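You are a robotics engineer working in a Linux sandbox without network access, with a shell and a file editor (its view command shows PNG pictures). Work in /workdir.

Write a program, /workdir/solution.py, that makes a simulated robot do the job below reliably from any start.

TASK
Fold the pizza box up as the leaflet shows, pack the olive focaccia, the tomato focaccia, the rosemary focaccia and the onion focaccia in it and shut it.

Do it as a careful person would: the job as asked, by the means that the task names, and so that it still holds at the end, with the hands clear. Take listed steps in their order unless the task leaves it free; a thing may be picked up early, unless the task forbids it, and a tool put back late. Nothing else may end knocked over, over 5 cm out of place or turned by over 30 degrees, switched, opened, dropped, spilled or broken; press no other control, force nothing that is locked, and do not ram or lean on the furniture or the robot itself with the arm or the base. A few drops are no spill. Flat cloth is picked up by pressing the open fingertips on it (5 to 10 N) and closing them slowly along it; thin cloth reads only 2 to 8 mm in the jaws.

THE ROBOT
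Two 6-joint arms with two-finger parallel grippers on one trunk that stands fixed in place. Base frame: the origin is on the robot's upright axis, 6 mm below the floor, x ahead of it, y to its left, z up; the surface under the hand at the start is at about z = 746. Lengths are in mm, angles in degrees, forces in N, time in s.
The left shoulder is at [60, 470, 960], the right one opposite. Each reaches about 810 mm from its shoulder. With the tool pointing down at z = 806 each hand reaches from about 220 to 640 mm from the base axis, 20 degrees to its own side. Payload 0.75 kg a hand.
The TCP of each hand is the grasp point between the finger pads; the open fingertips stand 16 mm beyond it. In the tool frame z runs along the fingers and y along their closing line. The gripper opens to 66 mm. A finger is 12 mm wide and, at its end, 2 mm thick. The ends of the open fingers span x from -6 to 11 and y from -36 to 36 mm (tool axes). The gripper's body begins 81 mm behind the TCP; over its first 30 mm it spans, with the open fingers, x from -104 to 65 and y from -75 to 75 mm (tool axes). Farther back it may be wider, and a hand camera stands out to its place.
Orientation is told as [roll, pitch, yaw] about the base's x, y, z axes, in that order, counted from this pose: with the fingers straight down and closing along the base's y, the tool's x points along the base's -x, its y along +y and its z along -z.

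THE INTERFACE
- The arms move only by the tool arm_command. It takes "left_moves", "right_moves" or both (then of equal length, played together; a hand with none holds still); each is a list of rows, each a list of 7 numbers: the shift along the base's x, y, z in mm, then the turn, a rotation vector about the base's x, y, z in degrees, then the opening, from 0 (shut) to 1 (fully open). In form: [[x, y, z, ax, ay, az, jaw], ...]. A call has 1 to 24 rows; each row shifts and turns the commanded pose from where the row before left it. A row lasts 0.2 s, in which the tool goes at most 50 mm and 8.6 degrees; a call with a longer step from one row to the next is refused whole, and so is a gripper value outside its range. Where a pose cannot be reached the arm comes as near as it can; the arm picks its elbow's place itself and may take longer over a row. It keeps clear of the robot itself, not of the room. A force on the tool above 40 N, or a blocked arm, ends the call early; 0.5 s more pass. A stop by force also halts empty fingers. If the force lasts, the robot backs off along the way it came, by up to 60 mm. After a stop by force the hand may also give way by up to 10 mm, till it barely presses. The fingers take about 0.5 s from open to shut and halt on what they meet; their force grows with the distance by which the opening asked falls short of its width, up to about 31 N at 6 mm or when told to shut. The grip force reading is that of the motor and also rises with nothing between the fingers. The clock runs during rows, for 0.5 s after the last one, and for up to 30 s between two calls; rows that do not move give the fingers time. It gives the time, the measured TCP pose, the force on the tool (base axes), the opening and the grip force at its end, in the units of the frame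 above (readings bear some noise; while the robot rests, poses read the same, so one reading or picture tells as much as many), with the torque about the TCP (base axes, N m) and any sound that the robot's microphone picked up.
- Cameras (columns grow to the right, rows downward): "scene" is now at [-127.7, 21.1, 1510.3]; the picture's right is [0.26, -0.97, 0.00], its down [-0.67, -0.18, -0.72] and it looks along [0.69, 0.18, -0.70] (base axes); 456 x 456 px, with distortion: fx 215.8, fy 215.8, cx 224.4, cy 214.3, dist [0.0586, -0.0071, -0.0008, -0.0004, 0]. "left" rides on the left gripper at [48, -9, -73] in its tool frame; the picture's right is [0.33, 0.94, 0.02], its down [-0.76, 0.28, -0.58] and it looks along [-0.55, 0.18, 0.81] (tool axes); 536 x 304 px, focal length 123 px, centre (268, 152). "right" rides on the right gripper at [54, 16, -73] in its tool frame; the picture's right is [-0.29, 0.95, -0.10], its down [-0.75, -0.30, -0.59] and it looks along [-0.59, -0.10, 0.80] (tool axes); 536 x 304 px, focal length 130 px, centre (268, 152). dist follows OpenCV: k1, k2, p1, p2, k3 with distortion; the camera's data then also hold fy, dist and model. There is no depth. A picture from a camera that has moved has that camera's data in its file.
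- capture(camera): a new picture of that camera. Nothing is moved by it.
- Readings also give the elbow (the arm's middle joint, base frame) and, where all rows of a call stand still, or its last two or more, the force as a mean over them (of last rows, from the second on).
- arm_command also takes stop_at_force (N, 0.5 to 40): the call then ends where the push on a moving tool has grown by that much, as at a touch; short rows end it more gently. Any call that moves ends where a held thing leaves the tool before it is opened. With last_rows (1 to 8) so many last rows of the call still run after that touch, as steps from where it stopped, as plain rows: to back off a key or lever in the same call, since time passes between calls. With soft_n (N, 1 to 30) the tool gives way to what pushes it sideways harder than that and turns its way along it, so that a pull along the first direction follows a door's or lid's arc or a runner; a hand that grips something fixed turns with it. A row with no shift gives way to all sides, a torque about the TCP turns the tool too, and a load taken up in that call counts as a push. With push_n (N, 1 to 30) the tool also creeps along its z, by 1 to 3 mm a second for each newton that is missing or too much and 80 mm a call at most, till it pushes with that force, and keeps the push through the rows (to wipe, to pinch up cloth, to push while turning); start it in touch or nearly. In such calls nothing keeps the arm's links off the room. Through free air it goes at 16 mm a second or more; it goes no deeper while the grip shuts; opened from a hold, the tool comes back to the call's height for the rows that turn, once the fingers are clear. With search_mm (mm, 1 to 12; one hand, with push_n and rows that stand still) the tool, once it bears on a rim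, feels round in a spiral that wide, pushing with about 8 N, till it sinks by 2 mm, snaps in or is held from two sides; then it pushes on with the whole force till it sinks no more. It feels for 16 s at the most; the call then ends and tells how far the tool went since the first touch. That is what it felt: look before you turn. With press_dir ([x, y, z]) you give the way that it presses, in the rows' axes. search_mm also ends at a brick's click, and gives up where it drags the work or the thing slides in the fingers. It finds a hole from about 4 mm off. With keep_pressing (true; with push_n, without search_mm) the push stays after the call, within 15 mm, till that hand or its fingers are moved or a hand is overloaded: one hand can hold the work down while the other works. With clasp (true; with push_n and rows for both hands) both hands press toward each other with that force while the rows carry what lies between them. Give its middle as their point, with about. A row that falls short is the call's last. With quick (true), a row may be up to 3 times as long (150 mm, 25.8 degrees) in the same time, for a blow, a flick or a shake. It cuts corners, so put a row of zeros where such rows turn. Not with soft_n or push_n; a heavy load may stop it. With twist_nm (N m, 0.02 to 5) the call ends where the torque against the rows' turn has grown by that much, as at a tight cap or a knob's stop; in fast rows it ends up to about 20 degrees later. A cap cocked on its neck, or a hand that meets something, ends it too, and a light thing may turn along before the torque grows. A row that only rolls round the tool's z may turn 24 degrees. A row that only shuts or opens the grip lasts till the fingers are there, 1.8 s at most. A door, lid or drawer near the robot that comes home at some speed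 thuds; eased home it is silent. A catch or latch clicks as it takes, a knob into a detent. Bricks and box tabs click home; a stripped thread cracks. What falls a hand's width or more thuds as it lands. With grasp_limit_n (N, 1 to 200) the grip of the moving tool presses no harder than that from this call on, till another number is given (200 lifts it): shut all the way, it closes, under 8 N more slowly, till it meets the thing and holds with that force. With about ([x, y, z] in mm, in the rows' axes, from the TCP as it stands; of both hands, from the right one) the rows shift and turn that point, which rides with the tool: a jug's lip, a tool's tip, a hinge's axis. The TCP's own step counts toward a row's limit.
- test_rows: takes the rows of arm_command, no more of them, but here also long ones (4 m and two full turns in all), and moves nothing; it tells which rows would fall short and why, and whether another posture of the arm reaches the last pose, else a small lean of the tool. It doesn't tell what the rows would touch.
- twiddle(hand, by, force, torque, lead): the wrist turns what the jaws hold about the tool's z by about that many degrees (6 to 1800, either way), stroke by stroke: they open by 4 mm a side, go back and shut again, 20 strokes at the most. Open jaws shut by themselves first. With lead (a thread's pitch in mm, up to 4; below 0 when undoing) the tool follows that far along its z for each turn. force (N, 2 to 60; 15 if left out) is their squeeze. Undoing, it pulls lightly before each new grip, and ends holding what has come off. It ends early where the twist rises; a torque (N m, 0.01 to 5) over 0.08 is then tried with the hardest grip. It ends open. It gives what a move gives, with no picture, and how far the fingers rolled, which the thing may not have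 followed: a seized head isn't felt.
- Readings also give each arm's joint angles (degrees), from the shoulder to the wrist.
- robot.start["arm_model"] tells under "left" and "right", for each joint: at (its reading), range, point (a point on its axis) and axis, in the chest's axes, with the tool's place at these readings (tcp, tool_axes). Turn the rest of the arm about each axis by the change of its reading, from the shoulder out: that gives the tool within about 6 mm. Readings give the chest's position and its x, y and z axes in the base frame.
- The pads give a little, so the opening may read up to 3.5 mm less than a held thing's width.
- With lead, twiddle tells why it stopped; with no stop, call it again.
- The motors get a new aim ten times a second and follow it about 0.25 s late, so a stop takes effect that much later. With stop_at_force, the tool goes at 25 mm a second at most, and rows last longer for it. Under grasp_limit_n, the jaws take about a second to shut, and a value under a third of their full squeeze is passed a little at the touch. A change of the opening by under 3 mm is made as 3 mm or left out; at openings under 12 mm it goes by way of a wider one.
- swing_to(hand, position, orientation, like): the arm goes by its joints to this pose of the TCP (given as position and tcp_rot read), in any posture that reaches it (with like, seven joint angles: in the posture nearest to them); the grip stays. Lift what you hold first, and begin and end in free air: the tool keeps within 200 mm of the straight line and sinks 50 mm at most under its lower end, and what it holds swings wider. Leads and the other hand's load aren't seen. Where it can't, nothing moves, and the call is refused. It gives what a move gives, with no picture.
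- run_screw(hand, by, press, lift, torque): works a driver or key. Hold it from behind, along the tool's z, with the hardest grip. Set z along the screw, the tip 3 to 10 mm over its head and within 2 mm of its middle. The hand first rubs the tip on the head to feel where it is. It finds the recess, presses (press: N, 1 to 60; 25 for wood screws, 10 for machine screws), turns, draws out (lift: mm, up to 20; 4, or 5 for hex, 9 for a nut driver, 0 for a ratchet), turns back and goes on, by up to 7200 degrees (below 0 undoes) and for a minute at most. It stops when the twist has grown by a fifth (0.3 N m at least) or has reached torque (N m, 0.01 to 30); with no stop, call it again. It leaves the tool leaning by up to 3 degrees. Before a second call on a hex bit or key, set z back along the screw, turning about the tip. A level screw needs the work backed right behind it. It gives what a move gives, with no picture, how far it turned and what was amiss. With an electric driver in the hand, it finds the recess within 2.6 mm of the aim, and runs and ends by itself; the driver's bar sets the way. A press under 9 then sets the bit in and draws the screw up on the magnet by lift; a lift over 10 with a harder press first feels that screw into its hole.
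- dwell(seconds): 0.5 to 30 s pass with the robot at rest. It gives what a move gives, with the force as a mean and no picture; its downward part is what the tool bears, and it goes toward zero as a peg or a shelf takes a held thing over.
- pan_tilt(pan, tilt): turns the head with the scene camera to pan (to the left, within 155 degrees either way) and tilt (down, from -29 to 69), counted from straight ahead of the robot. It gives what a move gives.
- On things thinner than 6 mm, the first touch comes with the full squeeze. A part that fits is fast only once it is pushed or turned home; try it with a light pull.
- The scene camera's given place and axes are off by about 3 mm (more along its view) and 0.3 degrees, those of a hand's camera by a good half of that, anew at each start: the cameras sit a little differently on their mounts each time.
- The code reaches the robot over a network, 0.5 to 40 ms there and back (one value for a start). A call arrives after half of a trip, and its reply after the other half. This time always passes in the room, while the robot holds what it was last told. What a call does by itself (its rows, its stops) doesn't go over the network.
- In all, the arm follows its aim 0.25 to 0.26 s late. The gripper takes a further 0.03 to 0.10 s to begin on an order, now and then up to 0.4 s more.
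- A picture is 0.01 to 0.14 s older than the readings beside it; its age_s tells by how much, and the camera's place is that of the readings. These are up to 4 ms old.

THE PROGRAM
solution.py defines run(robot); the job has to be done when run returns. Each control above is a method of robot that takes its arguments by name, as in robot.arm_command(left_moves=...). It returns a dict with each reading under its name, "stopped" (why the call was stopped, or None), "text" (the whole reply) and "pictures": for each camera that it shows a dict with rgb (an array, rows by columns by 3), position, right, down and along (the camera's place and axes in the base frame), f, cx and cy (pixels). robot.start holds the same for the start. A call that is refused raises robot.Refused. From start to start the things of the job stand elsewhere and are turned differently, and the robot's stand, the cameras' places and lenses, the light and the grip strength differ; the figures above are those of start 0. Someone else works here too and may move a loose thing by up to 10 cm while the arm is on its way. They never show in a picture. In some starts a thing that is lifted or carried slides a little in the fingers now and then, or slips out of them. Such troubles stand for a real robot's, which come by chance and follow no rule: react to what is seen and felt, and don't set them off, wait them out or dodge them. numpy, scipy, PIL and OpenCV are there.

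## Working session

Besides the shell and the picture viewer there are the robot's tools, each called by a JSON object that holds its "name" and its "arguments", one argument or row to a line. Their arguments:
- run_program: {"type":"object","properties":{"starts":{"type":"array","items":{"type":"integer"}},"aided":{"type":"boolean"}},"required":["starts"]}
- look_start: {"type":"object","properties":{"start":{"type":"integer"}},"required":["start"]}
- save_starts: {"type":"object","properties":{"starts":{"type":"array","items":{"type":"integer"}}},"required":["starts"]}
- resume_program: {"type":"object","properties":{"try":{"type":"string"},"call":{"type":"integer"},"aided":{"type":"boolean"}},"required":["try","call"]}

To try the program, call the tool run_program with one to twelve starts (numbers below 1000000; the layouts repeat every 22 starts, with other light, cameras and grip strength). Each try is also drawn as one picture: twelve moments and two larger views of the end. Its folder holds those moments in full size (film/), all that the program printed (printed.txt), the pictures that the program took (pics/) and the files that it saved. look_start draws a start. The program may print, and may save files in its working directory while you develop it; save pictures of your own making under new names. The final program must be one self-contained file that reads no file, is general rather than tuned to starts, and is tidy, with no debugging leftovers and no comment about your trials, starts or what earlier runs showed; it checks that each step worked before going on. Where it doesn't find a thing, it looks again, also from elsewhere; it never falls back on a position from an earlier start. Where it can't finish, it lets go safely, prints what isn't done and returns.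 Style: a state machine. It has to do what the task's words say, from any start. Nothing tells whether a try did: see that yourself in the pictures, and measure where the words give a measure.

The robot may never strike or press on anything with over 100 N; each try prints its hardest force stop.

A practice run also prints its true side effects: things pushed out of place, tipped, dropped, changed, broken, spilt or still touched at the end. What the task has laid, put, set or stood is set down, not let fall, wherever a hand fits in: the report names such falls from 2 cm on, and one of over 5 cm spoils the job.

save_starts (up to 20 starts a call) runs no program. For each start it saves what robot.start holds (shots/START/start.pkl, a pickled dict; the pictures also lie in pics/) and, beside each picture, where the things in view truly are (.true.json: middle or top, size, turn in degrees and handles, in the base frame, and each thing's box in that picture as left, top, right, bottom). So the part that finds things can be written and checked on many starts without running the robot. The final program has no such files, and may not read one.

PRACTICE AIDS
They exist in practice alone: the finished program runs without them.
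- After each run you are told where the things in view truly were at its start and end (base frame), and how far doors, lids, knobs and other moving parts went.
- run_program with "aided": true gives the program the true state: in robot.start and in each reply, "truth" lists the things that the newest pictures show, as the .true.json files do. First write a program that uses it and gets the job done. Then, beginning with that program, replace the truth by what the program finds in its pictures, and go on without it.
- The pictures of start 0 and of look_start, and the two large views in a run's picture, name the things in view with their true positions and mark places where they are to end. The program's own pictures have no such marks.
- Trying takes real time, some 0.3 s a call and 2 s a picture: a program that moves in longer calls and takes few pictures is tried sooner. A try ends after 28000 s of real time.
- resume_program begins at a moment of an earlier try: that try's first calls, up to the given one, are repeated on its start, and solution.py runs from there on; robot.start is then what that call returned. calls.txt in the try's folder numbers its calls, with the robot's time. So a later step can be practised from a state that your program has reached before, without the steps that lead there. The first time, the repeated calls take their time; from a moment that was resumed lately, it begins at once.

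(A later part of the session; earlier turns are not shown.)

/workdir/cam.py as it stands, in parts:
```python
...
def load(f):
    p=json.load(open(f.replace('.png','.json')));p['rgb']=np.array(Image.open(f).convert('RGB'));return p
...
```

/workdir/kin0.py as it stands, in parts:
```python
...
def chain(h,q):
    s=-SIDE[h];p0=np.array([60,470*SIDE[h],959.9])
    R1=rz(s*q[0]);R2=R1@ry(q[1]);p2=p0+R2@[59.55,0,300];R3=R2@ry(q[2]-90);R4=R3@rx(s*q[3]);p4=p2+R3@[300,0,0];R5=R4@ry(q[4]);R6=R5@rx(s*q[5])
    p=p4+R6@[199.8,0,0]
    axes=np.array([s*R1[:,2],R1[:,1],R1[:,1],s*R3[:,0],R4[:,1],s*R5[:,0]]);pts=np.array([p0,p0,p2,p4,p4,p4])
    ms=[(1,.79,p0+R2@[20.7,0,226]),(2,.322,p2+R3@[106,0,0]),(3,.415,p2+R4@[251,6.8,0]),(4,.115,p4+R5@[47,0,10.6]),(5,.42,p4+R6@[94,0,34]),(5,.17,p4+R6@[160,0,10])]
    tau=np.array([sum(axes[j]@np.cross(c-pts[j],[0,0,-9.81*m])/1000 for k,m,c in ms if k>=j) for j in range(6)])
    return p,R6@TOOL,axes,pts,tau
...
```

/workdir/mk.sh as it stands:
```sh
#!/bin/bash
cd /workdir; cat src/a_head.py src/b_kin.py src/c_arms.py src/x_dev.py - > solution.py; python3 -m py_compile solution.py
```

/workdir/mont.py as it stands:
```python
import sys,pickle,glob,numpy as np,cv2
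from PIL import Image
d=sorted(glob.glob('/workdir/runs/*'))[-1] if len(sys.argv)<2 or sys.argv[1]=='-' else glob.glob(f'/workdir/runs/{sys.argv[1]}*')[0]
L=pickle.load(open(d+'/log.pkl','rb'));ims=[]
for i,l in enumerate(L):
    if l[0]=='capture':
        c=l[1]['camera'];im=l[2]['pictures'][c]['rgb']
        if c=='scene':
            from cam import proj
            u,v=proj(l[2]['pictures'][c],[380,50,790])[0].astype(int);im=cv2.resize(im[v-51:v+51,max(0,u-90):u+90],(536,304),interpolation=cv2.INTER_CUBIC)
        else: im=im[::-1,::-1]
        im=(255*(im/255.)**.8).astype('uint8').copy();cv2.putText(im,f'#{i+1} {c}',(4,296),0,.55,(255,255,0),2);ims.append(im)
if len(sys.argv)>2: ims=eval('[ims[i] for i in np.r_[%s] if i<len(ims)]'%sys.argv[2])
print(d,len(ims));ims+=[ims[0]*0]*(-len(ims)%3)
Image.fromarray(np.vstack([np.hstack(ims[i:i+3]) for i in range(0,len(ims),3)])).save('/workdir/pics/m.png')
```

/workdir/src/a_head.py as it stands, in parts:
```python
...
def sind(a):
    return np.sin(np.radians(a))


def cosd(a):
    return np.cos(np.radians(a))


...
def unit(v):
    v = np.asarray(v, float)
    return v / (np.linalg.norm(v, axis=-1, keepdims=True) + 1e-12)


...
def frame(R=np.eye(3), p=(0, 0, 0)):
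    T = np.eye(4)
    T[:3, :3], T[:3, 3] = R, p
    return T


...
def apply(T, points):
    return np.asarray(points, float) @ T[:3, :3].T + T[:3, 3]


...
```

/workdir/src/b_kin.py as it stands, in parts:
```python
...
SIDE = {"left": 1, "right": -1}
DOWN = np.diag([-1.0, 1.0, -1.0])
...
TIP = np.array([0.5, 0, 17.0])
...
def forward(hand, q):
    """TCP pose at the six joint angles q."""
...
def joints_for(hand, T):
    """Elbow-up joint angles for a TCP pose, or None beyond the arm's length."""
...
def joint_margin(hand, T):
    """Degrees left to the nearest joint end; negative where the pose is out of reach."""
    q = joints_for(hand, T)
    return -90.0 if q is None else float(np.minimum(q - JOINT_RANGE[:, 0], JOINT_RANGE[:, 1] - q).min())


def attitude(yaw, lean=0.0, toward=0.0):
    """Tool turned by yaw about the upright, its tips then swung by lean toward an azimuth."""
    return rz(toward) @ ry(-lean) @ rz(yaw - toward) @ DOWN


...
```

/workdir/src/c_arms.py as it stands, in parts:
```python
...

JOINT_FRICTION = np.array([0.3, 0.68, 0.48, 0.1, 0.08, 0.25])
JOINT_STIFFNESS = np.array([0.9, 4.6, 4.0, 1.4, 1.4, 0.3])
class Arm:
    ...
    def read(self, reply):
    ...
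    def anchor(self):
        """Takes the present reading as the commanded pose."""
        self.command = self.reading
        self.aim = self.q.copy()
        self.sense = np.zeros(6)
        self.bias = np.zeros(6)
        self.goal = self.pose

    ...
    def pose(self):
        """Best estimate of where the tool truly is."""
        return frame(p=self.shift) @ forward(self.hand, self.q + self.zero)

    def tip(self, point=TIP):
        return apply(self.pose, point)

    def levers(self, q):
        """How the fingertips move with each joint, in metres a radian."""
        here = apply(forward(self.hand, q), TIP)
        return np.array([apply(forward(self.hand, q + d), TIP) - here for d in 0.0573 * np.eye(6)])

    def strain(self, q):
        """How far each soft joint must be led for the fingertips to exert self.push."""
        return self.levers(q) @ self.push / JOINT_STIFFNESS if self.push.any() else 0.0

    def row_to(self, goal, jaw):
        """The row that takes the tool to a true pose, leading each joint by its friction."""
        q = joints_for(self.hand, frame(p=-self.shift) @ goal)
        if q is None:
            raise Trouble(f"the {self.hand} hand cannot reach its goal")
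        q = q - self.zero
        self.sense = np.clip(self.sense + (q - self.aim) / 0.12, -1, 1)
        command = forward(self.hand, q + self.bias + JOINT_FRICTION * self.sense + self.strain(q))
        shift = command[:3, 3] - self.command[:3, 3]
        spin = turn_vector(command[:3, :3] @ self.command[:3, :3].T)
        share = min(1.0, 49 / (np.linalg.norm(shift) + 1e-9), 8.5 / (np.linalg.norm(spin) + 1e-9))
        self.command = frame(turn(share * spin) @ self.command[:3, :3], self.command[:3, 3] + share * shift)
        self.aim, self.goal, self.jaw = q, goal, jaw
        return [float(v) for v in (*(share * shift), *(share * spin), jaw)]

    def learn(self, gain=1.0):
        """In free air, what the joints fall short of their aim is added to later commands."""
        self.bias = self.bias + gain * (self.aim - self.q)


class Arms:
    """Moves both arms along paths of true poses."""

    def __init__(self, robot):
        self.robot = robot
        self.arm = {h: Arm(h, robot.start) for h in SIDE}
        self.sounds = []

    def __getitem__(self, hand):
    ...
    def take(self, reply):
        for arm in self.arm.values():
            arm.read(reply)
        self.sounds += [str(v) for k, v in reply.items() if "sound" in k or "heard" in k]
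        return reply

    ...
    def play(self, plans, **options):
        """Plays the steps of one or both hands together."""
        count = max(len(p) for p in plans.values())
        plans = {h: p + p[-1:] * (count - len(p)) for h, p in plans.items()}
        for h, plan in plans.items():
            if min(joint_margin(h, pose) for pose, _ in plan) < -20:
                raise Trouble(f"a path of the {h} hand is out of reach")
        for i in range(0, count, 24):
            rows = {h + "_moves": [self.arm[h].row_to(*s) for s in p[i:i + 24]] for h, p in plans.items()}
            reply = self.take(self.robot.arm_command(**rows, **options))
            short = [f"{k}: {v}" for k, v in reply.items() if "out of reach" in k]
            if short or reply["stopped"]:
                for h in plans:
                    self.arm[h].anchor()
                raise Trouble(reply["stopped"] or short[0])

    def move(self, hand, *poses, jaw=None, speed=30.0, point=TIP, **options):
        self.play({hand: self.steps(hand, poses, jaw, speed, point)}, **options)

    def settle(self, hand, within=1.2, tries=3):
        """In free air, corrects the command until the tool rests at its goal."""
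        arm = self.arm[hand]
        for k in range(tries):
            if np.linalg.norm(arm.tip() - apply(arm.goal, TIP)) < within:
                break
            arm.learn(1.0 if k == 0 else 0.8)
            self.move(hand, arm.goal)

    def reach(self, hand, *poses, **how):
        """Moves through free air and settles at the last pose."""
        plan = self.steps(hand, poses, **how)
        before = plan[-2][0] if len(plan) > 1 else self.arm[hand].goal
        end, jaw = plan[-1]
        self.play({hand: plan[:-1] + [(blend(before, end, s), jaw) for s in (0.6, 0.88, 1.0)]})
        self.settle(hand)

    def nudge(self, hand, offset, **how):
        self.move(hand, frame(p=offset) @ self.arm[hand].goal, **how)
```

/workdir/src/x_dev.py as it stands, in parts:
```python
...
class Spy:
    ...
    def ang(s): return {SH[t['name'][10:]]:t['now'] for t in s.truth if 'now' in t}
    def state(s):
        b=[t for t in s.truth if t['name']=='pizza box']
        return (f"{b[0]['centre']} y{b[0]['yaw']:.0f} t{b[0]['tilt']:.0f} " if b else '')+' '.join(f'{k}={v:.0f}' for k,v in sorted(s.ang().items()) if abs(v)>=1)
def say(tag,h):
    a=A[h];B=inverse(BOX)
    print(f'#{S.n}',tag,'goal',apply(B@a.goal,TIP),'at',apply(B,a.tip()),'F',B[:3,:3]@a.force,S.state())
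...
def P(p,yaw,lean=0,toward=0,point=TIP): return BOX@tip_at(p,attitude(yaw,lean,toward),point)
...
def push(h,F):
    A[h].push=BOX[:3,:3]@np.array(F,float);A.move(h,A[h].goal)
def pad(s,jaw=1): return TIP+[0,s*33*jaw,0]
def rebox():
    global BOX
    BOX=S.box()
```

{"name": "run_program", "arguments": {
  "starts": [20],
  "aided": true
}}

```text
start 20: the program ran to its end; ended at 80 s after 46 calls; force stops 0; side effects: focaccia box is still touched; picture: runs/008_start20/film.png
truly, at the start (base frame, mm): pizza box middle [388.0, 48.0, 737.0], turned -1.0 degrees; olive focaccia middle [294.0, -323.0, 758.0], turned -96.0 degrees; pizza box inside top [388.0, 49.0, 738.0], turned -1.0 degrees; tomato focaccia middle [346.0, -236.0, 758.0], turned -102.0 degrees; rosemary focaccia middle [368.0, -342.0, 758.0], turned 90.0 degrees; onion focaccia middle [452.0, -270.0, 758.0], turned -172.0 degrees; pizza box front wall middle [386.0, -58.0, 737.0], turned to -0.0 degrees (shut 90.0, open 0.0); pizza box wall top middle [385.0, -86.0, 737.0], turned to -0.0 degrees (shut 90.0, open 0.0); pizza box left side middle [262.0, 50.0, 737.0], turned to 0.0 degrees (shut 90.0, open 0.0); pizza box left front ear middle [260.0, -57.0, 737.0], turned to -0.0 degrees (shut 90.0, open 0.0); pizza box inner wall middle [385.0, -112.0, 737.0], turned to -0.0 degrees (shut 90.0, open 0.0); pizza box back wall middle [390.0, 153.0, 737.0], turned to -0.0 degrees (shut 90.0, open 0.0); pizza box right side middle [513.0, 45.0, 737.0], turned to 0.0 degrees (shut 90.0, open 0.0); pizza box right front ear middle [511.0, -62.0, 737.0], turned to -0.0 degrees (shut 90.0, open 0.0); serving board middle [365.0, -292.0, 742.0], turned -119.0 degrees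; pizza box left back ear middle [264.0, 155.0, 737.0], turned to 0.0 degrees (shut 90.0, open 0.0)
truly, at the end (base frame, mm): pizza box middle [416.0, 35.0, 737.0], turned -1.0 degrees; olive focaccia middle [294.0, -323.0, 758.0], turned -96.0 degrees; pizza box inside top [417.0, 37.0, 738.0], turned -1.0 degrees; tomato focaccia middle [346.0, -236.0, 758.0], turned -102.0 degrees; rosemary focaccia middle [368.0, -342.0, 758.0], turned 90.0 degrees; pizza box back wall middle [418.0, 141.0, 737.0], turned to 0.0 degrees (shut 90.0, open 0.0); pizza box left side middle [291.0, 37.0, 737.0], turned to 0.0 degrees (shut 90.0, open 0.0); pizza box left front ear middle [289.0, -71.0, 737.0], turned to 0.0 degrees (shut 90.0, open 0.0); pizza box right back ear middle [543.0, 138.0, 737.0], turned to 0.0 degrees (shut 90.0, open 0.0); pizza box right side middle [542.0, 33.0, 737.0], turned to 0.0 degrees (shut 90.0, open 0.0); pizza box front wall middle [415.0, -71.0, 737.0], turned to 0.0 degrees (shut 90.0, open 0.0); pizza box wall top middle [415.0, -98.0, 737.0], turned to -0.0 degrees (shut 90.0, open 0.0); pizza box left back ear middle [293.0, 142.0, 737.0], turned to 0.0 degrees (shut 90.0, open 0.0); pizza box lid middle [419.0, 241.0, 737.0], turned to -0.0 degrees (shut 90.0, open 0.0); pizza box inner wall middle [414.0, -125.0, 737.0], turned to -0.0 degrees (shut 90.0, open 0.0); pizza box right lid wing middle [535.0, 243.0, 737.0], turned to 0.0 degrees (shut 90.0, open 0.0)
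truly, parts that move: pizza box front wall turns from 90 (shut) to 0 (open) degrees: -0 at the start, -0 to -0 on the way, 0 at the end; pizza box wall top turns from 90 (shut) to 0 (open) degrees: -0 at the start, -0 to -0 on the way, -0 at the end; pizza box left side turns from 90 (shut) to 0 (open) degrees: 0 at the start, 0 to 0 on the way, 0 at the end; pizza box left front ear turns from 90 (shut) to 0 (open) degrees: -0 at the start, -0 to -0 on the way, 0 at the end; pizza box inner wall turns from 90 (shut) to 0 (open) degrees: -0 at the start, -0 to -0 on the way, -0 at the end; pizza box back wall turns from 90 (shut) to 0 (open) degrees: -0 at the start, -0 to -0 on the way, 0 at the end; pizza box right side turns from 90 (shut) to 0 (open) degrees: 0 at the start, 0 to 0 on the way, 0 at the end; pizza box right front ear turns from 90 (shut) to 0 (open) degrees: -0 at the start, -0 to -0 on the way, -0 at the end
 737.0] y-1 t0 
#18 above goal [-129.7  -30.    14.9] at [-130.5  -29.9   14.5] F [-2.2 -4.9  0.7] [416.0, 36.0, 737.0] y-1 t0 
#19 table goal [-129.7  -30.    12.9] at [-130.6  -29.4   14.7] F [-0.6 -1.4  1.2] [416.0, 36.0, 737.0] y-1 t0 
7.87478190474701
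#22 in goal [-123.7  -30.    13.7] at [-121.2  -26.9   18.1] F [-1.6 -4.4  1.1] [416.0, 36.0, 737.0] y-1 t0 
#23 in goal [-117.7  -30.    13.7] at [-114.2  -26.5   19.8] F [-1.9 -3.8  1.2] [416.0, 36.0, 737.0] y-1 t0 
#24 in goal [-113.7  -30.    13.7] at [-110.2  -25.7   19.1] F [-2.1 -5.3  0.9] [416.0, 36.0, 737.0] y-1 t0 
#25 in goal [-109.7  -30.    13.7] at [-106.3  -26.6   18.7] F [-1.9 -4.8  1.1] [416.0, 36.0, 737.0] y-1 t0 
#27 up goal [-109.7  -30.    17.7] at [-106.   -27.6   19.6] F [ 0.  -0.9 -2.5] [416.0, 36.0, 737.0] y-1 t0 
#28 up goal [-109.7  -30.    20.7] at [-106.   -27.7   22.5] F [-0.8 -0.6 -2.1] [416.0, 36.0, 737.0] y-1 t0 
#29 up goal [-107.7  -30.    24.7] at [-105.6  -27.1   28.4] F [ 0.  -0.1 -1.4] [416.0, 36.0, 737.0] y-1 t0 
#30 up goal [-99.7 -30.   28.7] at [-95.5 -27.2  33.6] F [-1.7 -4.1  0.2] [416.0, 36.0, 737.0] y-1 t0 
#32 fold goal [-90.5 -30.   29.8] at [-86.1 -27.3  35.5] F [-1.6 -3.8  1.2] [416.0, 36.0, 737.0] y-1 t0 
#33 back goal [-105.8  -30.2   20.2] at [-102.4  -29.7   23.5] F [ 2.6  4.5 -0.9] [416.0, 36.0, 737.0] y-1 t0 
#34 fold goal [-81.5 -30.   35.1] at [-78.2 -28.9  39.5] F [-1.6 -3.9  0.5] [416.0, 36.0, 737.0] y-1 t0 
#35 back goal [-100.3  -30.3   29.9] at [-96.7 -28.   33.9] F [ 2.4  4.6 -2.1] [416.0, 36.0, 737.0] y-1 t0 
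#36 fold goal [-71.2 -30.   36.9] at [-67.9 -28.   41.8] F [-2.1 -3.9  0.9] [416.0, 36.0, 737.0] y-1 t0 
#37 back goal [-91.2 -30.3  36.9] at [-87.4 -28.4  39.8] F [ 2.4  5.6 -1.1] [416.0, 35.0, 737.0] y-1 t0 
#38 fold goal [-61.  -30.   35.1] at [-57.1 -28.6  39.7] F [-3.2 -3.3  0.2] [416.0, 35.0, 737.0] y-1 t0 
#39 back goal [-79.8 -30.3  40.2] at [-75.5 -29.7  43.6] F [ 3.   5.1 -1.4] [416.0, 35.0, 737.0] y-1 t0 
#40 fold goal [-51.9 -30.   29.8] at [-47.6 -27.6  35.9] F [-3.2 -5.2  0.6] [416.0, 35.0, 737.0] y-1 t0 
#41 back goal [-67.3 -30.2  39.5] at [-62.2 -28.3  42.3] F [ 3.1  4.9 -1.7] [416.0, 35.0, 737.0] y-1 t0 
#44 dwell goal [-67.3 -30.2  39.5] at [-62.2 -28.3  42.3] F [ 3.1  4.9 -1.7] [416.0, 35.0, 737.0] y-1 t0 
#45 dwell goal [-67.3 -30.2  39.5] at [-62.2 -28.3  42.3] F [ 3.1  4.9 -1.7] [416.0, 35.0, 737.0] y-1 t0 
#46 dwell goal [-67.3 -30.2  39.5] at [-62.2 -28.3  42.3] F [ 3.1  4.9 -1.7] [416.0, 35.0, 737.0] y-1 t0
```

```bash
cd /workdir && head -7 runs/008*/printed.txt; python3 - <<'E'
s=open('src/c_arms.py').read()
a=s.index('    def learn(');b=s.index('class Arms')
s=s[:a]+'''    def learn(self):
        """In free air, splits each joint's lag behind its command into friction and sag."""
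        lag = self.ordered - self.q
        sliding = self.sense * (self.q - self.q_before) > 0.12
        held = np.clip(self.bias, lag - JOINT_FRICTION, lag + JOINT_FRICTION)
        self.bias = np.where(sliding, lag - JOINT_FRICTION * np.sign(self.sense), held)
        self.sense = (lag - self.bias) / JOINT_FRICTION
        self.aim = self.q.copy()


'''+s[b:]
s=s.replace('''        command = forward(self.hand, q + self.bias + JOINT_FRICTION * self.sense + self.strain(q))
''','''        self.ordered = q + self.bias + JOINT_FRICTION * self.sense + self.strain(q)
        command = forward(self.hand, self.ordered)
''')
s=s.replace('''        self.aim = self.q.copy()
        self.sense = np.zeros(6)''','''        self.aim = self.ordered = self.q_before = self.q.copy()
        self.sense = np.zeros(6)''')
s=s.replace('''        for h, plan in plans.items():
''','''        for h, plan in plans.items():
            self.arm[h].q_before = self.arm[h].q
''')
s=s.replace("arm.learn(1.0 if k == 0 else 0.8)","arm.learn()").replace("for k in range(tries)","for _ in range(tries)")
s=s.replace('''    def nudge(''','''    def swing(self, hand, pose):
        """Goes to a pose given outright, after which the commanded pose is known exactly."""
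        angles = Rotation.from_matrix(pose[:3, :3] @ DOWN).as_euler("xyz", degrees=True)
        q = joints_for(hand, pose)
        self.take(self.robot.swing_to(hand=hand, position=pose[:3, 3].tolist(), orientation=angles.tolist(),
                                      like=np.insert(q, 2, 0).tolist()))
        arm = self.arm[hand]
        arm.anchor()
        arm.command, arm.ordered = pose, q

    def nudge(''')
open('src/c_arms.py','w').write(s)
E
./mk.sh <<'E'
def trial():
    rng=np.random.default_rng(0);D={h:[] for h in SIDE}
    for h,sg in SIDE.items(): A.swing(h,frame(attitude(-30*sg),[330,330*sg,930]))
    for h,sg in SIDE.items():
        a=A[h]
        for k in range(10):
            while True:
                p=np.array([rng.uniform(330,480),sg*rng.uniform(-50,300),rng.uniform(800,900)]);az=-sg*rng.uniform(40,90);R=attitude(az+rng.uniform(-50,50),rng.uniform(0,40),az)
                if joint_margin(h,frame(R,p))>20: break
            A.move(h,frame(R,p),jaw=0);D[h].append((0,a.ordered,a.q,a.sense))
            for j in range(5):
                v=rng.choice([2,5,10]);A.move(h,frame(R,p+unit(rng.normal(size=3))*15),speed=v);D[h].append((v,a.ordered,a.q,a.sense))
        A.move(h,frame(attitude(-30*sg),[330,330*sg,930]))
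    pickle.dump(D,open('D.pkl','wb'))
E
```

```text
#7 above goal [20. 50. 10.] at [20.7 50.1  9.4] F [-2.2  1.8  1.4] [388.0, 48.0, 737.0] y-1 t0 
3.836477793325912
#11 touch goal [20. 50.  2.] at [21.8 48.6  3.8] F [-0.5  1.   1.3] [388.0, 48.0, 737.0] y-1 t0 
#12 hold goal [20. 50.  2.] at [22.6 47.9  3.6] F [-0.1  0.7  2. ] [388.0, 47.0, 737.0] y-1 t0 
#13 drag goal [60.  50.8  2. ] at [53.5 40.2  3.1] F [-4.2  1.4  5.1] [414.0, 39.0, 737.0] y-1 t0 
#14 hold goal [27.  48.8  1.1] at [28.3 47.1  2.7] F [-6.   8.8 20.9] [416.0, 37.0, 737.0] y-1 t0 
#18 above goal [-129.7  -30.    14.9] at [-130.5  -29.9   14.5] F [-2.2 -4.9  0.7] [416.0, 36.0, 737.0] y-1 t0 
```

{"name": "run_program", "arguments": {
  "starts": [20],
  "aided": true
}}

```text
start 20: the program ran to its end; ended at 218 s after 124 calls; force stops 0; side effects: none; picture: runs/009_start20/film.png
truly, at the start (base frame, mm): pizza box middle [388.0, 48.0, 737.0], turned -1.0 degrees; olive focaccia middle [294.0, -323.0, 758.0], turned -96.0 degrees; pizza box inside top [388.0, 49.0, 738.0], turned -1.0 degrees; tomato focaccia middle [346.0, -236.0, 758.0], turned -102.0 degrees; rosemary focaccia middle [368.0, -342.0, 758.0], turned 90.0 degrees; onion focaccia middle [452.0, -270.0, 758.0], turned -172.0 degrees; pizza box front wall middle [386.0, -58.0, 737.0], turned to -0.0 degrees (shut 90.0, open 0.0); pizza box wall top middle [385.0, -86.0, 737.0], turned to -0.0 degrees (shut 90.0, open 0.0); pizza box left side middle [262.0, 50.0, 737.0], turned to 0.0 degrees (shut 90.0, open 0.0); pizza box left front ear middle [260.0, -57.0, 737.0], turned to -0.0 degrees (shut 90.0, open 0.0); pizza box inner wall middle [385.0, -112.0, 737.0], turned to -0.0 degrees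 (shut 90.0, open 0.0); pizza box back wall middle [390.0, 153.0, 737.0], turned to -0.0 degrees (shut 90.0, open 0.0); pizza box right side middle [513.0, 45.0, 737.0], turned to 0.0 degrees (shut 90.0, open 0.0); pizza box right front ear middle [511.0, -62.0, 737.0], turned to -0.0 degrees (shut 90.0, open 0.0); serving board middle [365.0, -292.0, 742.0], turned -119.0 degrees; pizza box left back ear middle [264.0, 155.0, 737.0], turned to 0.0 degrees (shut 90.0, open 0.0)
truly, at the end (base frame, mm): pizza box middle [388.0, 48.0, 737.0], turned -1.0 degrees; olive focaccia middle [294.0, -323.0, 758.0], turned -96.0 degrees; pizza box inside top [388.0, 49.0, 738.0], turned -1.0 degrees; tomato focaccia middle [346.0, -236.0, 758.0], turned -102.0 degrees; rosemary focaccia middle [368.0, -342.0, 758.0], turned 90.0 degrees; onion focaccia middle [452.0, -270.0, 758.0], turned -172.0 degrees; serving board middle [365.0, -292.0, 742.0], turned -119.0 degrees; pizza box lid flap middle [394.0, 350.0, 737.0], turned to 0.0 degrees (shut 90.0, open 0.0); pizza box left lid wing middle [276.0, 259.0, 737.0], turned to 0.0 degrees (shut 90.0, open 0.0); pizza box lid middle [392.0, 254.0, 737.0], turned to 0.0 degrees (shut 90.0, open 0.0); pizza box left back ear middle [264.0, 155.0, 737.0], turned to 0.0 degrees (shut 90.0, open 0.0); pizza box back wall middle [390.0, 153.0, 737.0], turned to -0.0 degrees (shut 90.0, open 0.0); pizza box right lid wing middle [507.0, 255.0, 737.0], turned to 0.0 degrees (shut 90.0, open 0.0); pizza box inner wall middle [385.0, -112.0, 737.0], turned to -0.0 degrees (shut 90.0, open 0.0); pizza box wall top middle [385.0, -86.0, 737.0], turned to -0.0 degrees (shut 90.0, open 0.0); pizza box right back ear middle [515.0, 150.0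, 737.0], turned to 0.0 degrees (shut 90.0, open 0.0)
truly, parts that move: pizza box front wall turns from 90 (shut) to 0 (open) degrees: -0 at the start, -0 to -0 on the way, -0 at the end; pizza box wall top turns from 90 (shut) to 0 (open) degrees: -0 at the start, -0 to -0 on the way, -0 at the end; pizza box left side turns from 90 (shut) to 0 (open) degrees: 0 at the start, 0 to 0 on the way, 0 at the end; pizza box left front ear turns from 90 (shut) to 0 (open) degrees: -0 at the start, -0 to -0 on the way, -0 at the end; pizza box inner wall turns from 90 (shut) to 0 (open) degrees: -0 at the start, -0 to -0 on the way, -0 at the end; pizza box back wall turns from 90 (shut) to 0 (open) degrees: -0 at the start, -0 to -0 on the way, -0 at the end; pizza box right side turns from 90 (shut) to 0 (open) degrees: 0 at the start, 0 to 0 on the way, 0 at the end; pizza box right front ear turns from 90 (shut) to 0 (open) degrees: -0 at the start, -0 to -0 on the way, -0 at the end
```

```bash
cd /workdir && cat > trk3.py <<'E'
from kin0 import *
import pickle,glob
np.set_printoptions(precision=2,suppress=True,linewidth=200)
D=pickle.load(open(sorted(glob.glob('runs/*/D.pkl'))[-1],'rb'))
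for h in D:
    v,qc,q,s=[np.array(x) for x in zip(*D[h])];tau=np.array([chain(h,x)[4] for x in q]);e=qc-q
    b=e-s*[0.3, 0.68, 0.48, 0.1, 0.08, 0.25]
    for k in range(10): print(q[6*k].round(),'first',b[6*k],'mean',b[6*k+1:6*k+6].mean(0),'sd',b[6*k+1:6*k+6].std(0))
    for j in range(6):
        m=(v>0)&(abs(s[:,j])==1);A=np.c_[np.ones(m.sum()),s[m,j],tau[m,j],s[m,j]*(v[m]-5)];x=np.linalg.lstsq(A,e[m,j],rcond=1e-6)[0];print(j,x,(A@x-e[m,j]).std().round(2))
E
python3 trk3.py
```

```text
[ 36.  27.  94.   3.  59. -19.] first [-0.04 -1.46 -0.25  0.06 -0.03 -0.32] mean [-0.09 -1.25 -0.3  -0.01 -0.09 -0.17] sd [0.11 0.16 0.18 0.06 0.25 0.29]
[ 43.  40.  81.  11.  50. -35.] first [-0.05 -0.86 -0.81  0.04  0.01 -0.11] mean [ 0.   -1.28 -0.46  0.02 -0.13  0.05] sd [0.06 0.26 0.32 0.13 0.18 0.1 ]
[54. 33. 93.  5. 45. 20.] first [ 0.   -1.09 -0.67 -0.15  0.03  0.54] mean [ 0.01 -1.02 -0.64  0.04  0.06 -0.2 ] sd [0.15 0.09 0.12 0.19 0.11 0.27]
[ 32.  17. 113.  17.  37. -15.] first [-0.22 -0.79 -0.13  0.81 -0.48 -0.99] mean [ 0.07 -0.8  -0.52  0.04 -0.28  0.2 ] sd [0.1  0.09 0.11 0.29 0.18 0.25]
[  13.   21.  120.   68.   31. -114.] first [ 0.32 -0.93 -0.47  0.26 -0.05  0.31] mean [ 0.01 -0.97 -0.27  0.63 -0.01 -0.52] sd [0.14 0.18 0.22 0.35 0.21 0.38]
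[46. 45. 73.  8. 41. -2.] first [-0.   -0.78 -1.06 -0.31  0.07  0.33] mean [ 0.11 -1.27 -0.27 -0.19 -0.39  0.3 ] sd [0.07 0.26 0.23 0.11 0.18 0.09]
[  20.   24.  110.   23.   41. -121.] first [ 0.16 -0.95 -0.1   0.34 -0.56 -0.37] mean [ 0.01 -0.96 -0.17  0.51 -0.22 -0.4 ] sd [0.14 0.08 0.18 0.2  0.17 0.28]
[ 51.  25.  89.   5.  59. -11.] first [ 0.23 -0.99 -0.41  0.17 -0.24  0.48] mean [ 0.17 -1.24 -0.26  0.   -0.23  0.06] sd [0.06 0.08 0.13 0.04 0.07 0.09]
[ 50.  15. 112.  19.  24.  15.] first [ 0.34 -1.02 -0.39 -0.43 -0.42  0.66] mean [ 0.03 -1.06 -0.5   0.39 -0.31 -0.38] sd [0.09 0.09 0.06 0.49 0.2  0.47]
[ 17.  19. 119.  31.  39. -61.] first [-0.18 -0.82 -0.45  0.24 -0.03 -0.69] mean [-0.09 -0.98 -0.14  0.24 -0.1  -0.2 ] sd [0.1  0.18 0.21 0.19 0.29 0.31]
0 [0.01 0.33 0.   0.01] 0.12
1 [-0.12  0.72 -0.15  0.  ] 0.18
2 [ 0.14  0.49 -0.16  0.02] 0.24
3 [ 0.08  0.   -1.46  0.03] 0.33
4 [-0.1   0.12 -0.39 -0.02] 0.22
5 [-0.2   0.24  2.26  0.05] 0.34
[ 32.  17. 124.  24.  25. -34.] first [ 0.41 -1.1  -0.53  0.07 -0.06  0.68] mean [ 0.13 -0.91 -0.49 -0.19 -0.03  0.37] sd [0.14 0.13 0.1  0.2  0.16 0.26]
[46. 38. 73.  7. 58. 19.] first [-0.06 -0.45 -1.77  0.13  0.48  0.16] mean [ 0.02 -1.18 -0.8   0.15 -0.01 -0.08] sd [0.14 0.14 0.14 0.1  0.21 0.07]
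[ 41.  45.  72.   7.  49. -43.] first [ 0.05 -1.2  -0.99 -0.04  0.46  0.21] mean [ 0.03 -1.33 -0.81  0.28  0.11 -0.06] sd [0.1  0.11 0.18 0.19 0.16 0.17]
[ 40.  26. 115.  38.  25. -86.] first [ 0.18 -0.8  -0.32  0.72 -0.26  0.01] mean [-0.   -0.8  -0.72  0.3   0.08 -0.11] sd [0.09 0.1  0.21 0.69 0.26 0.69]
[ 45.  29. 101.  -1.  29.  54.] first [ 0.07 -1.17 -0.47  0.1  -0.15  0.09] mean [ 0.05 -1.16 -0.38  0.03 -0.21 -0.07] sd [0.09 0.14 0.32 0.17 0.3  0.18]
[ 36.  35.  89.  38.  40. -85.] first [ 0.   -1.18 -0.31  0.63  0.02 -0.82] mean [-0.03 -1.2  -0.48  0.38  0.19 -0.14] sd [0.05 0.11 0.26 0.35 0.25 0.34]
[ 41.  13. 111.  20.  41. -92.] first [-0.   -1.07 -0.1   0.24  0.17 -0.48] mean [-0.02 -0.99 -0.46  0.4   0.1  -0.27] sd [0.11 0.26 0.49 0.21 0.31 0.26]
[ 39.  27. 102.  16.  28.   2.] first [ 0.13 -1.14 -0.4   0.16 -0.3   0.38] mean [ 0.07 -1.1  -0.5   0.41 -0.29 -0.28] sd [0.09 0.1  0.1  0.21 0.25 0.26]
[53. 45. 57.  4. 75. 17.] first [-0.39 -1.49 -0.4   0.34  0.02 -0.23] mean [ 0.04 -1.52 -0.44  0.2  -0.31  0.2 ] sd [0.1  0.23 0.31 0.09 0.21 0.12]
[ 38.  28. 101.  21.  37. -62.] first [ 0.16 -0.85 -1.07  0.19  0.41 -0.14] mean [ 0.08 -1.03 -0.78  0.37  0.23 -0.05] sd [0.11 0.07 0.18 0.28 0.11 0.35]
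0 [0.03 0.36 0.   0.  ] 0.09
1 [-0.09  0.73 -0.15  0.  ] 0.17
2 [-0.53  0.55 -0.02 -0.02] 0.29
3 [ 0.1   0.3  -0.9  -0.01] 0.31
4 [ 0.25  0.18 -1.15 -0.  ] 0.26
5 [-0.06  0.37  1.85  0.  ] 0.35
```

```bash
cd /workdir && python3 - <<'E'
s=open('src/c_arms.py').read()
s=s.replace("np.array([0.3, 0.68, 0.48, 0.1, 0.08, 0.25])","np.array([0.34, 0.72, 0.52, 0.15, 0.15, 0.3])")
s=s.replace('''    def strain(self, q):
        """How far each soft joint must be led for the fingertips to exert self.push."""
        return self.levers(q) @ self.push / JOINT_STIFFNESS if self.push.any() else 0.0
''','''    def strain(self, q):
        """How far each soft joint must be led to bear the arm and exert self.push."""
        level = sind(q[1] + q[2])
        sag = np.array([0, -0.9 * sind(q[1] + 11) - 0.6 * level, -0.55 * level, 0, 0, 0])
        return sag + (self.levers(q) @ self.push / JOINT_STIFFNESS if self.push.any() else 0.0)
''')
s=s.replace("lag = self.ordered - self.q\n","lag = self.ordered - self.q - self.strain(self.q)\n")
s=s.replace("self.bias = np.where(sliding, lag - JOINT_FRICTION * np.sign(self.sense), held)\n        self.sense = (lag - self.bias) / JOINT_FRICTION",
"self.bias += 0.6 * (np.where(sliding, lag - JOINT_FRICTION * np.sign(self.sense), held) - self.bias)\n        self.sense = np.clip((lag - self.bias) / JOINT_FRICTION, -1, 1)")
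s=s.replace("within=1.2, tries=3","within=1.5, tries=2")
open('src/c_arms.py','w').write(s)
s=open('src/x_dev.py').read()
s+='''
def home():
    for h,sg in SIDE.items(): A.swing(h,frame(attitude(-30*sg),[330,330*sg,930]))
def touch(h,z,point=TIP,depth=5,keep=1):
    a=A[h]
    A.nudge(h,[0,0,BOX[2,3]+z-depth-apply(a.goal,point)[2]],speed=3)
    zz=a.tip(point)[2];print('  touch z',round(zz-BOX[2,3],1),'expected',z)
    A.nudge(h,[0,0,zz-keep-apply(a.goal,point)[2]]) if 0 else None
    a.goal=frame(p=[0,0,zz-keep-apply(a.goal,point)[2]])@a.goal;a.aim=joints_for(h,a.goal)-a.zero
    return zz-BOX[2,3]
'''
open('src/x_dev.py','w').write(s)
E
./mk.sh <<'E'
def trial():
    home()
    A.reach('right',P([-80,-200,120],90,0,0),jaw=1)
    A.reach('left',P([20,50,60],-70,30,-70),P([20,50,10],-70,30,-70),jaw=0);say('above','left')
    touch('left',1.5);say('touch','left')
    push('left',[0,0,-2]);say('hold','left')
    A.nudge('left',[40,0,0],speed=5);say('drag','left');rebox()
    A['left'].goal=A['left'].pose
    push('left',[0,0,-10]);say('hold','left');rebox()
    o=(90,12,0,pad(1))
    A.reach('right',P([-162,-30,60],*o),P([-162,-30,8],*o));say('above','right')
    z=touch('right',-1.5,pad(1));say('table','right');S.capture(camera='right');S.capture(camera='scene')
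    for x in (-156,-150,-146,-142):
        A.move('right',P([x,-30,z-2.],*o),speed=2);say('in','right')
    S.capture(camera='right')
    for dx,dz in ((0,3),(0,6),(2,10),(10,14)):
        A.move('right',P([x+dx,-30,z+dz],*o),speed=2);say('up','right')
    S.capture(camera='right')
    for a in (50,70,90,110,130):
        A.move('right',P([-101.5-30*cosd(a)-2,-30,30*sind(a)],*o),speed=4);say('fold','right')
        A.nudge('right',[-20*sind(a),0,-15*cosd(a)],speed=4);say('back','right')
    S.capture(camera='right');S.capture(camera='left')
    for i in range(3): S.dwell(seconds=10);say('dwell','right')
E
```

```text
(no output)
```

{"name": "run_program", "arguments": {
  "starts": [20],
  "aided": true
}}

```text
start 20: the program ran to its end; ended at 79 s after 40 calls; force stops 0; side effects: focaccia box is still touched; picture: runs/010_start20/film.png
truly, at the start (base frame, mm): pizza box middle [388.0, 48.0, 737.0], turned -1.0 degrees; olive focaccia middle [294.0, -323.0, 758.0], turned -96.0 degrees; pizza box inside top [388.0, 49.0, 738.0], turned -1.0 degrees; tomato focaccia middle [346.0, -236.0, 758.0], turned -102.0 degrees; rosemary focaccia middle [368.0, -342.0, 758.0], turned 90.0 degrees; onion focaccia middle [452.0, -270.0, 758.0], turned -172.0 degrees; pizza box front wall middle [386.0, -58.0, 737.0], turned to -0.0 degrees (shut 90.0, open 0.0); pizza box wall top middle [385.0, -86.0, 737.0], turned to -0.0 degrees (shut 90.0, open 0.0); pizza box left side middle [262.0, 50.0, 737.0], turned to 0.0 degrees (shut 90.0, open 0.0); pizza box left front ear middle [260.0, -57.0, 737.0], turned to -0.0 degrees (shut 90.0, open 0.0); pizza box inner wall middle [385.0, -112.0, 737.0], turned to -0.0 degrees (shut 90.0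, open 0.0); pizza box back wall middle [390.0, 153.0, 737.0], turned to -0.0 degrees (shut 90.0, open 0.0); pizza box right side middle [513.0, 45.0, 737.0], turned to 0.0 degrees (shut 90.0, open 0.0); pizza box right front ear middle [511.0, -62.0, 737.0], turned to -0.0 degrees (shut 90.0, open 0.0); serving board middle [365.0, -292.0, 742.0], turned -119.0 degrees; pizza box left back ear middle [264.0, 155.0, 737.0], turned to 0.0 degrees (shut 90.0, open 0.0)
truly, at the end (base frame, mm): pizza box middle [416.0, 43.0, 737.0], turned -1.0 degrees; olive focaccia middle [294.0, -323.0, 758.0], turned -96.0 degrees; pizza box inside top [416.0, 45.0, 738.0], turned -1.0 degrees; tomato focaccia middle [346.0, -236.0, 758.0], turned -102.0 degrees; rosemary focaccia middle [368.0, -342.0, 758.0], turned 90.0 degrees; pizza box back wall middle [417.0, 149.0, 737.0], turned to 0.0 degrees (shut 90.0, open 0.0); pizza box left side middle [291.0, 44.0, 737.0], turned to 0.1 degrees (shut 90.0, open 0.0); pizza box left front ear middle [290.0, -63.0, 737.0], turned to -0.0 degrees (shut 90.0, open 0.0); pizza box right back ear middle [543.0, 147.0, 737.0], turned to 0.0 degrees (shut 90.0, open 0.0); pizza box front wall middle [415.0, -63.0, 737.0], turned to 0.0 degrees (shut 90.0, open 0.0); pizza box right side middle [542.0, 42.0, 737.0], turned to 0.0 degrees (shut 90.0, open 0.0); pizza box wall top middle [415.0, -90.0, 737.0], turned to -0.0 degrees (shut 90.0, open 0.0); pizza box lid middle [418.0, 249.0, 737.0], turned to -0.0 degrees (shut 90.0, open 0.0); pizza box inner wall middle [415.0, -117.0, 737.0], turned to -0.0 degrees (shut 90.0, open 0.0); pizza box left back ear middle [292.0, 150.0, 737.0], turned to 0.0 degrees (shut 90.0, open 0.0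); pizza box right lid wing middle [534.0, 251.0, 737.0], turned to 0.0 degrees (shut 90.0, open 0.0)
truly, parts that move: pizza box front wall turns from 90 (shut) to 0 (open) degrees: -0 at the start, -0 to -0 on the way, 0 at the end; pizza box wall top turns from 90 (shut) to 0 (open) degrees: -0 at the start, -0 to -0 on the way, -0 at the end; pizza box left side turns from 90 (shut) to 0 (open) degrees: 0 at the start, 0 to 0.1 on the way, 0.1 at the end; pizza box left front ear turns from 90 (shut) to 0 (open) degrees: -0 at the start, -0 to -0 on the way, -0 at the end; pizza box inner wall turns from 90 (shut) to 0 (open) degrees: -0 at the start, -0 to -0 on the way, -0 at the end; pizza box back wall turns from 90 (shut) to 0 (open) degrees: -0 at the start, -0 to -0 on the way, 0 at the end; pizza box right side turns from 90 (shut) to 0 (open) degrees: 0 at the start, 0 to 0 on the way, 0 at the end; pizza box right front ear turns from 90 (shut) to 0 (open) degrees: -0 at the start, -0 to -0 on the way, -0 at the end
above goal [-129.7  -30.    14.9] at [-129.4  -30.2   13.9] F [-1.2 -3.6  0.7] [416.0, 43.0, 737.0] y-1 t0 
  touch z 1.9 expected -1.5
#13 table goal [-129.7  -30.     7.8] at [-128.8  -29.2    8.7] F [ -5.5 -14.4  15.6] [416.0, 43.0, 737.0] y-1 t0 
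#16 in goal [-123.7  -30.     6.8] at [-128.3  -28.4    8.8] F [-3.5 -3.3  4.4] [416.0, 43.0, 737.0] y-1 t0 
#17 in goal [-117.7  -30.     6.8] at [-125.8  -27.3    8.6] F [-3.7 -5.3  2.4] [416.0, 43.0, 737.0] y-1 t0 
#18 in goal [-113.7  -30.     6.8] at [-122.5  -27.2    8.5] F [-3.8 -5.1  4.5] [416.0, 43.0, 737.0] y-1 t0 
#19 in goal [-109.7  -30.     6.8] at [-118.7  -26.7    8.7] F [-4.1 -4.5  2.6] [416.0, 43.0, 737.0] y-1 t0 
#21 up goal [-109.7  -30.    11.8] at [-115.3  -29.3    9.4] F [-1.5  0.7 -2. ] [417.0, 43.0, 737.0] y-1 t0 
#22 up goal [-109.7  -30.    14.8] at [-109.8  -30.7   12.8] F [-0.5 -1.1 -2.6] [417.0, 43.0, 737.0] y-1 t0 
#23 up goal [-107.7  -30.    18.8] at [-108.9  -31.    16.8] F [ 0.1  0.2 -1.7] [417.0, 43.0, 737.0] y-1 t0 
#24 up goal [-99.7 -30.   22.8] at [-100.5  -32.    20. ] F [-1.5 -2.8 -0.8] [417.0, 43.0, 737.0] y-1 t0 
#26 fold goal [-90.5 -30.   29.8] at [-90.8 -32.   27.3] F [-1.3 -3.7 -0.8] [417.0, 43.0, 737.0] y-1 t0 
#27 back goal [-105.8  -30.2   20.2] at [-104.8  -31.1   20.9] F [ 2.1  4.7 -1.8] [417.0, 43.0, 737.0] y-1 t0 
#28 fold goal [-81.5 -30.   35.1] at [-82.2 -32.   33. ] F [-1.9 -4.9  0. ] [417.0, 43.0, 737.0] y-1 t0 
#29 back goal [-100.3  -30.3   29.9] at [-101.6  -31.6   27. ] F [ 2.4  4.5 -1.6] [417.0, 43.0, 737.0] y-1 t0 
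#30 fold goal [-71.2 -30.   36.9] at [-71.9 -31.5  36.1] F [-2.5 -4.1  0.8] [417.0, 43.0, 737.0] y-1 t0 
#31 back goal [-91.2 -30.3  36.9] at [-91.3 -31.5  33.4] F [ 3.1  5.  -1.4] [417.0, 43.0, 737.0] y-1 t0 
#32 fold goal [-61.  -30.   35.1] at [-61.4 -30.4  33.7] F [-2.  -4.2  1.2] [416.0, 43.0, 737.0] y-1 t0 
#33 back goal [-79.8 -30.3  40.2] at [-80.8 -31.7  36.4] F [ 3.3  5.8 -1.4] [416.0, 43.0, 737.0] y-1 t0 
#34 fold goal [-51.9 -30.   29.8] at [-53.4 -32.1  28.7] F [-2.1 -4.5  0.7] [416.0, 43.0, 737.0] y-1 t0 
#35 back goal [-67.3 -30.2  39.5] at [-69.5 -33.5  36.6] F [ 3.   5.1 -2.2] [416.0, 43.0, 737.0] y-1 t0 
#38 dwell goal [-67.3 -30.2  39.5] at [-69.5 -33.5  36.6] F [ 3.   5.1 -2.2] [416.0, 43.0, 737.0] y-1 t0 
#39 dwell goal [-67.3 -30.2  39.5] at [-69.5 -33.5  36.6] F [ 3.   5.1 -2.2] [416.0, 43.0, 737.0] y-1 t0 
#40 dwell goal [-67.3 -30.2  39.5] at [-69.5 -33.5  36.6] F [ 3.   5.1 -2.2] [416.0, 43.0, 737.0] y-1 t0
```

```bash
cd /workdir && python3 mont.py
```

```text
/workdir/runs/010_start20 6
```

View /workdir/pics/m.png

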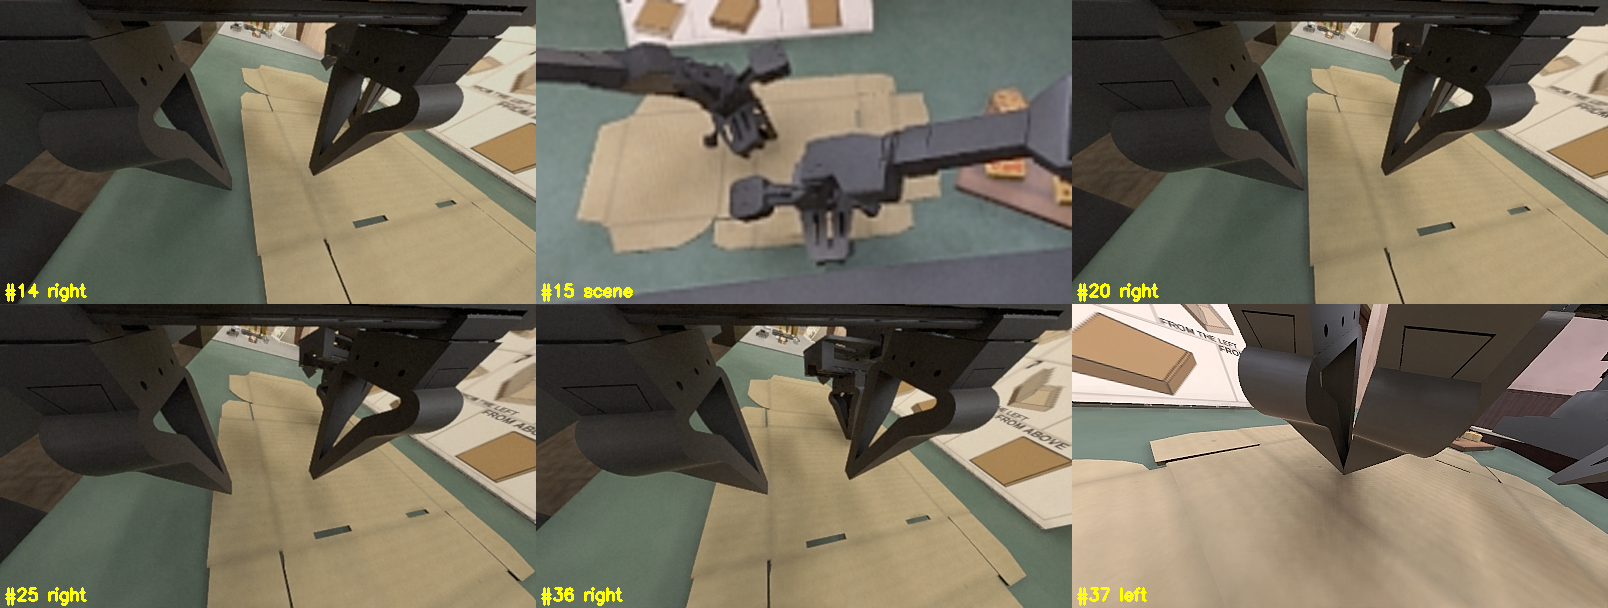

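```bash
cd /workdir && ls . src runs && ./mk.sh <<'E'
def trial():
    home()
    A.reach('right',P([-80,-200,120],90,0,0),jaw=1)
    A.reach('left',P([20,50,60],-70,30,-70),P([20,50,10],-70,30,-70),jaw=0)
    touch('left',1.5)
    push('left',[0,0,-2])
    A.nudge('left',[40,0,0],speed=5);rebox()
    A['left'].goal=A['left'].pose
    push('left',[0,0,-12]);say('hold','left');rebox()
    for lean,F in ((12,2),(12,4),(20,4)):
        rebox();o=(90,lean,0,pad(1));A['right'].push*=0
        A.reach('right',P([-160,-20,40],*o),P([-160,-20,8],*o))
        z=touch('right',0,pad(1),3)
        A.move('right',P([-148,-20,z-1.],*o),speed=2)
        push('right',[F,0,-.5]);say('pushed','right');S.capture(camera='right')
        for dz in (1,4,8):
            A.move('right',P([-148,-20,z+dz],*o),speed=1);say('up','right')
        if S.ang()['LS']>3: break
    S.capture(camera='right');A['right'].push*=0
    if S.ang()['LS']<3: return
    for a in (30,50,70,90,110,130):
        A.move('right',P([-101.5-30*cosd(a)-2,-20,30*sind(a)],*o),speed=4);say('fold','right')
        A.nudge('right',[-20*sind(a),0,-12*cosd(a)],speed=4);print(S.state())
    S.capture(camera='right');S.capture(camera='left')
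    for i in range(3): S.dwell(seconds=10);print(S.state())
E
```

```text
.:
__pycache__
cal0.py
cam.py
fit0.py
geo_truth.py
kin0.py
lib0.py
mk.sh
mont.py
pics
runs
shots
solution.py
src
start0
summ.py
summ2.py
trk.py
trk2.py
trk3.py
true_poses.pkl

runs:
003_start0
004_start0
005_start20
006_start20
007_start20
008_start20
009_start20
010_start20

src:
a_head.py
b_kin.py
c_arms.py
x_dev.py
```

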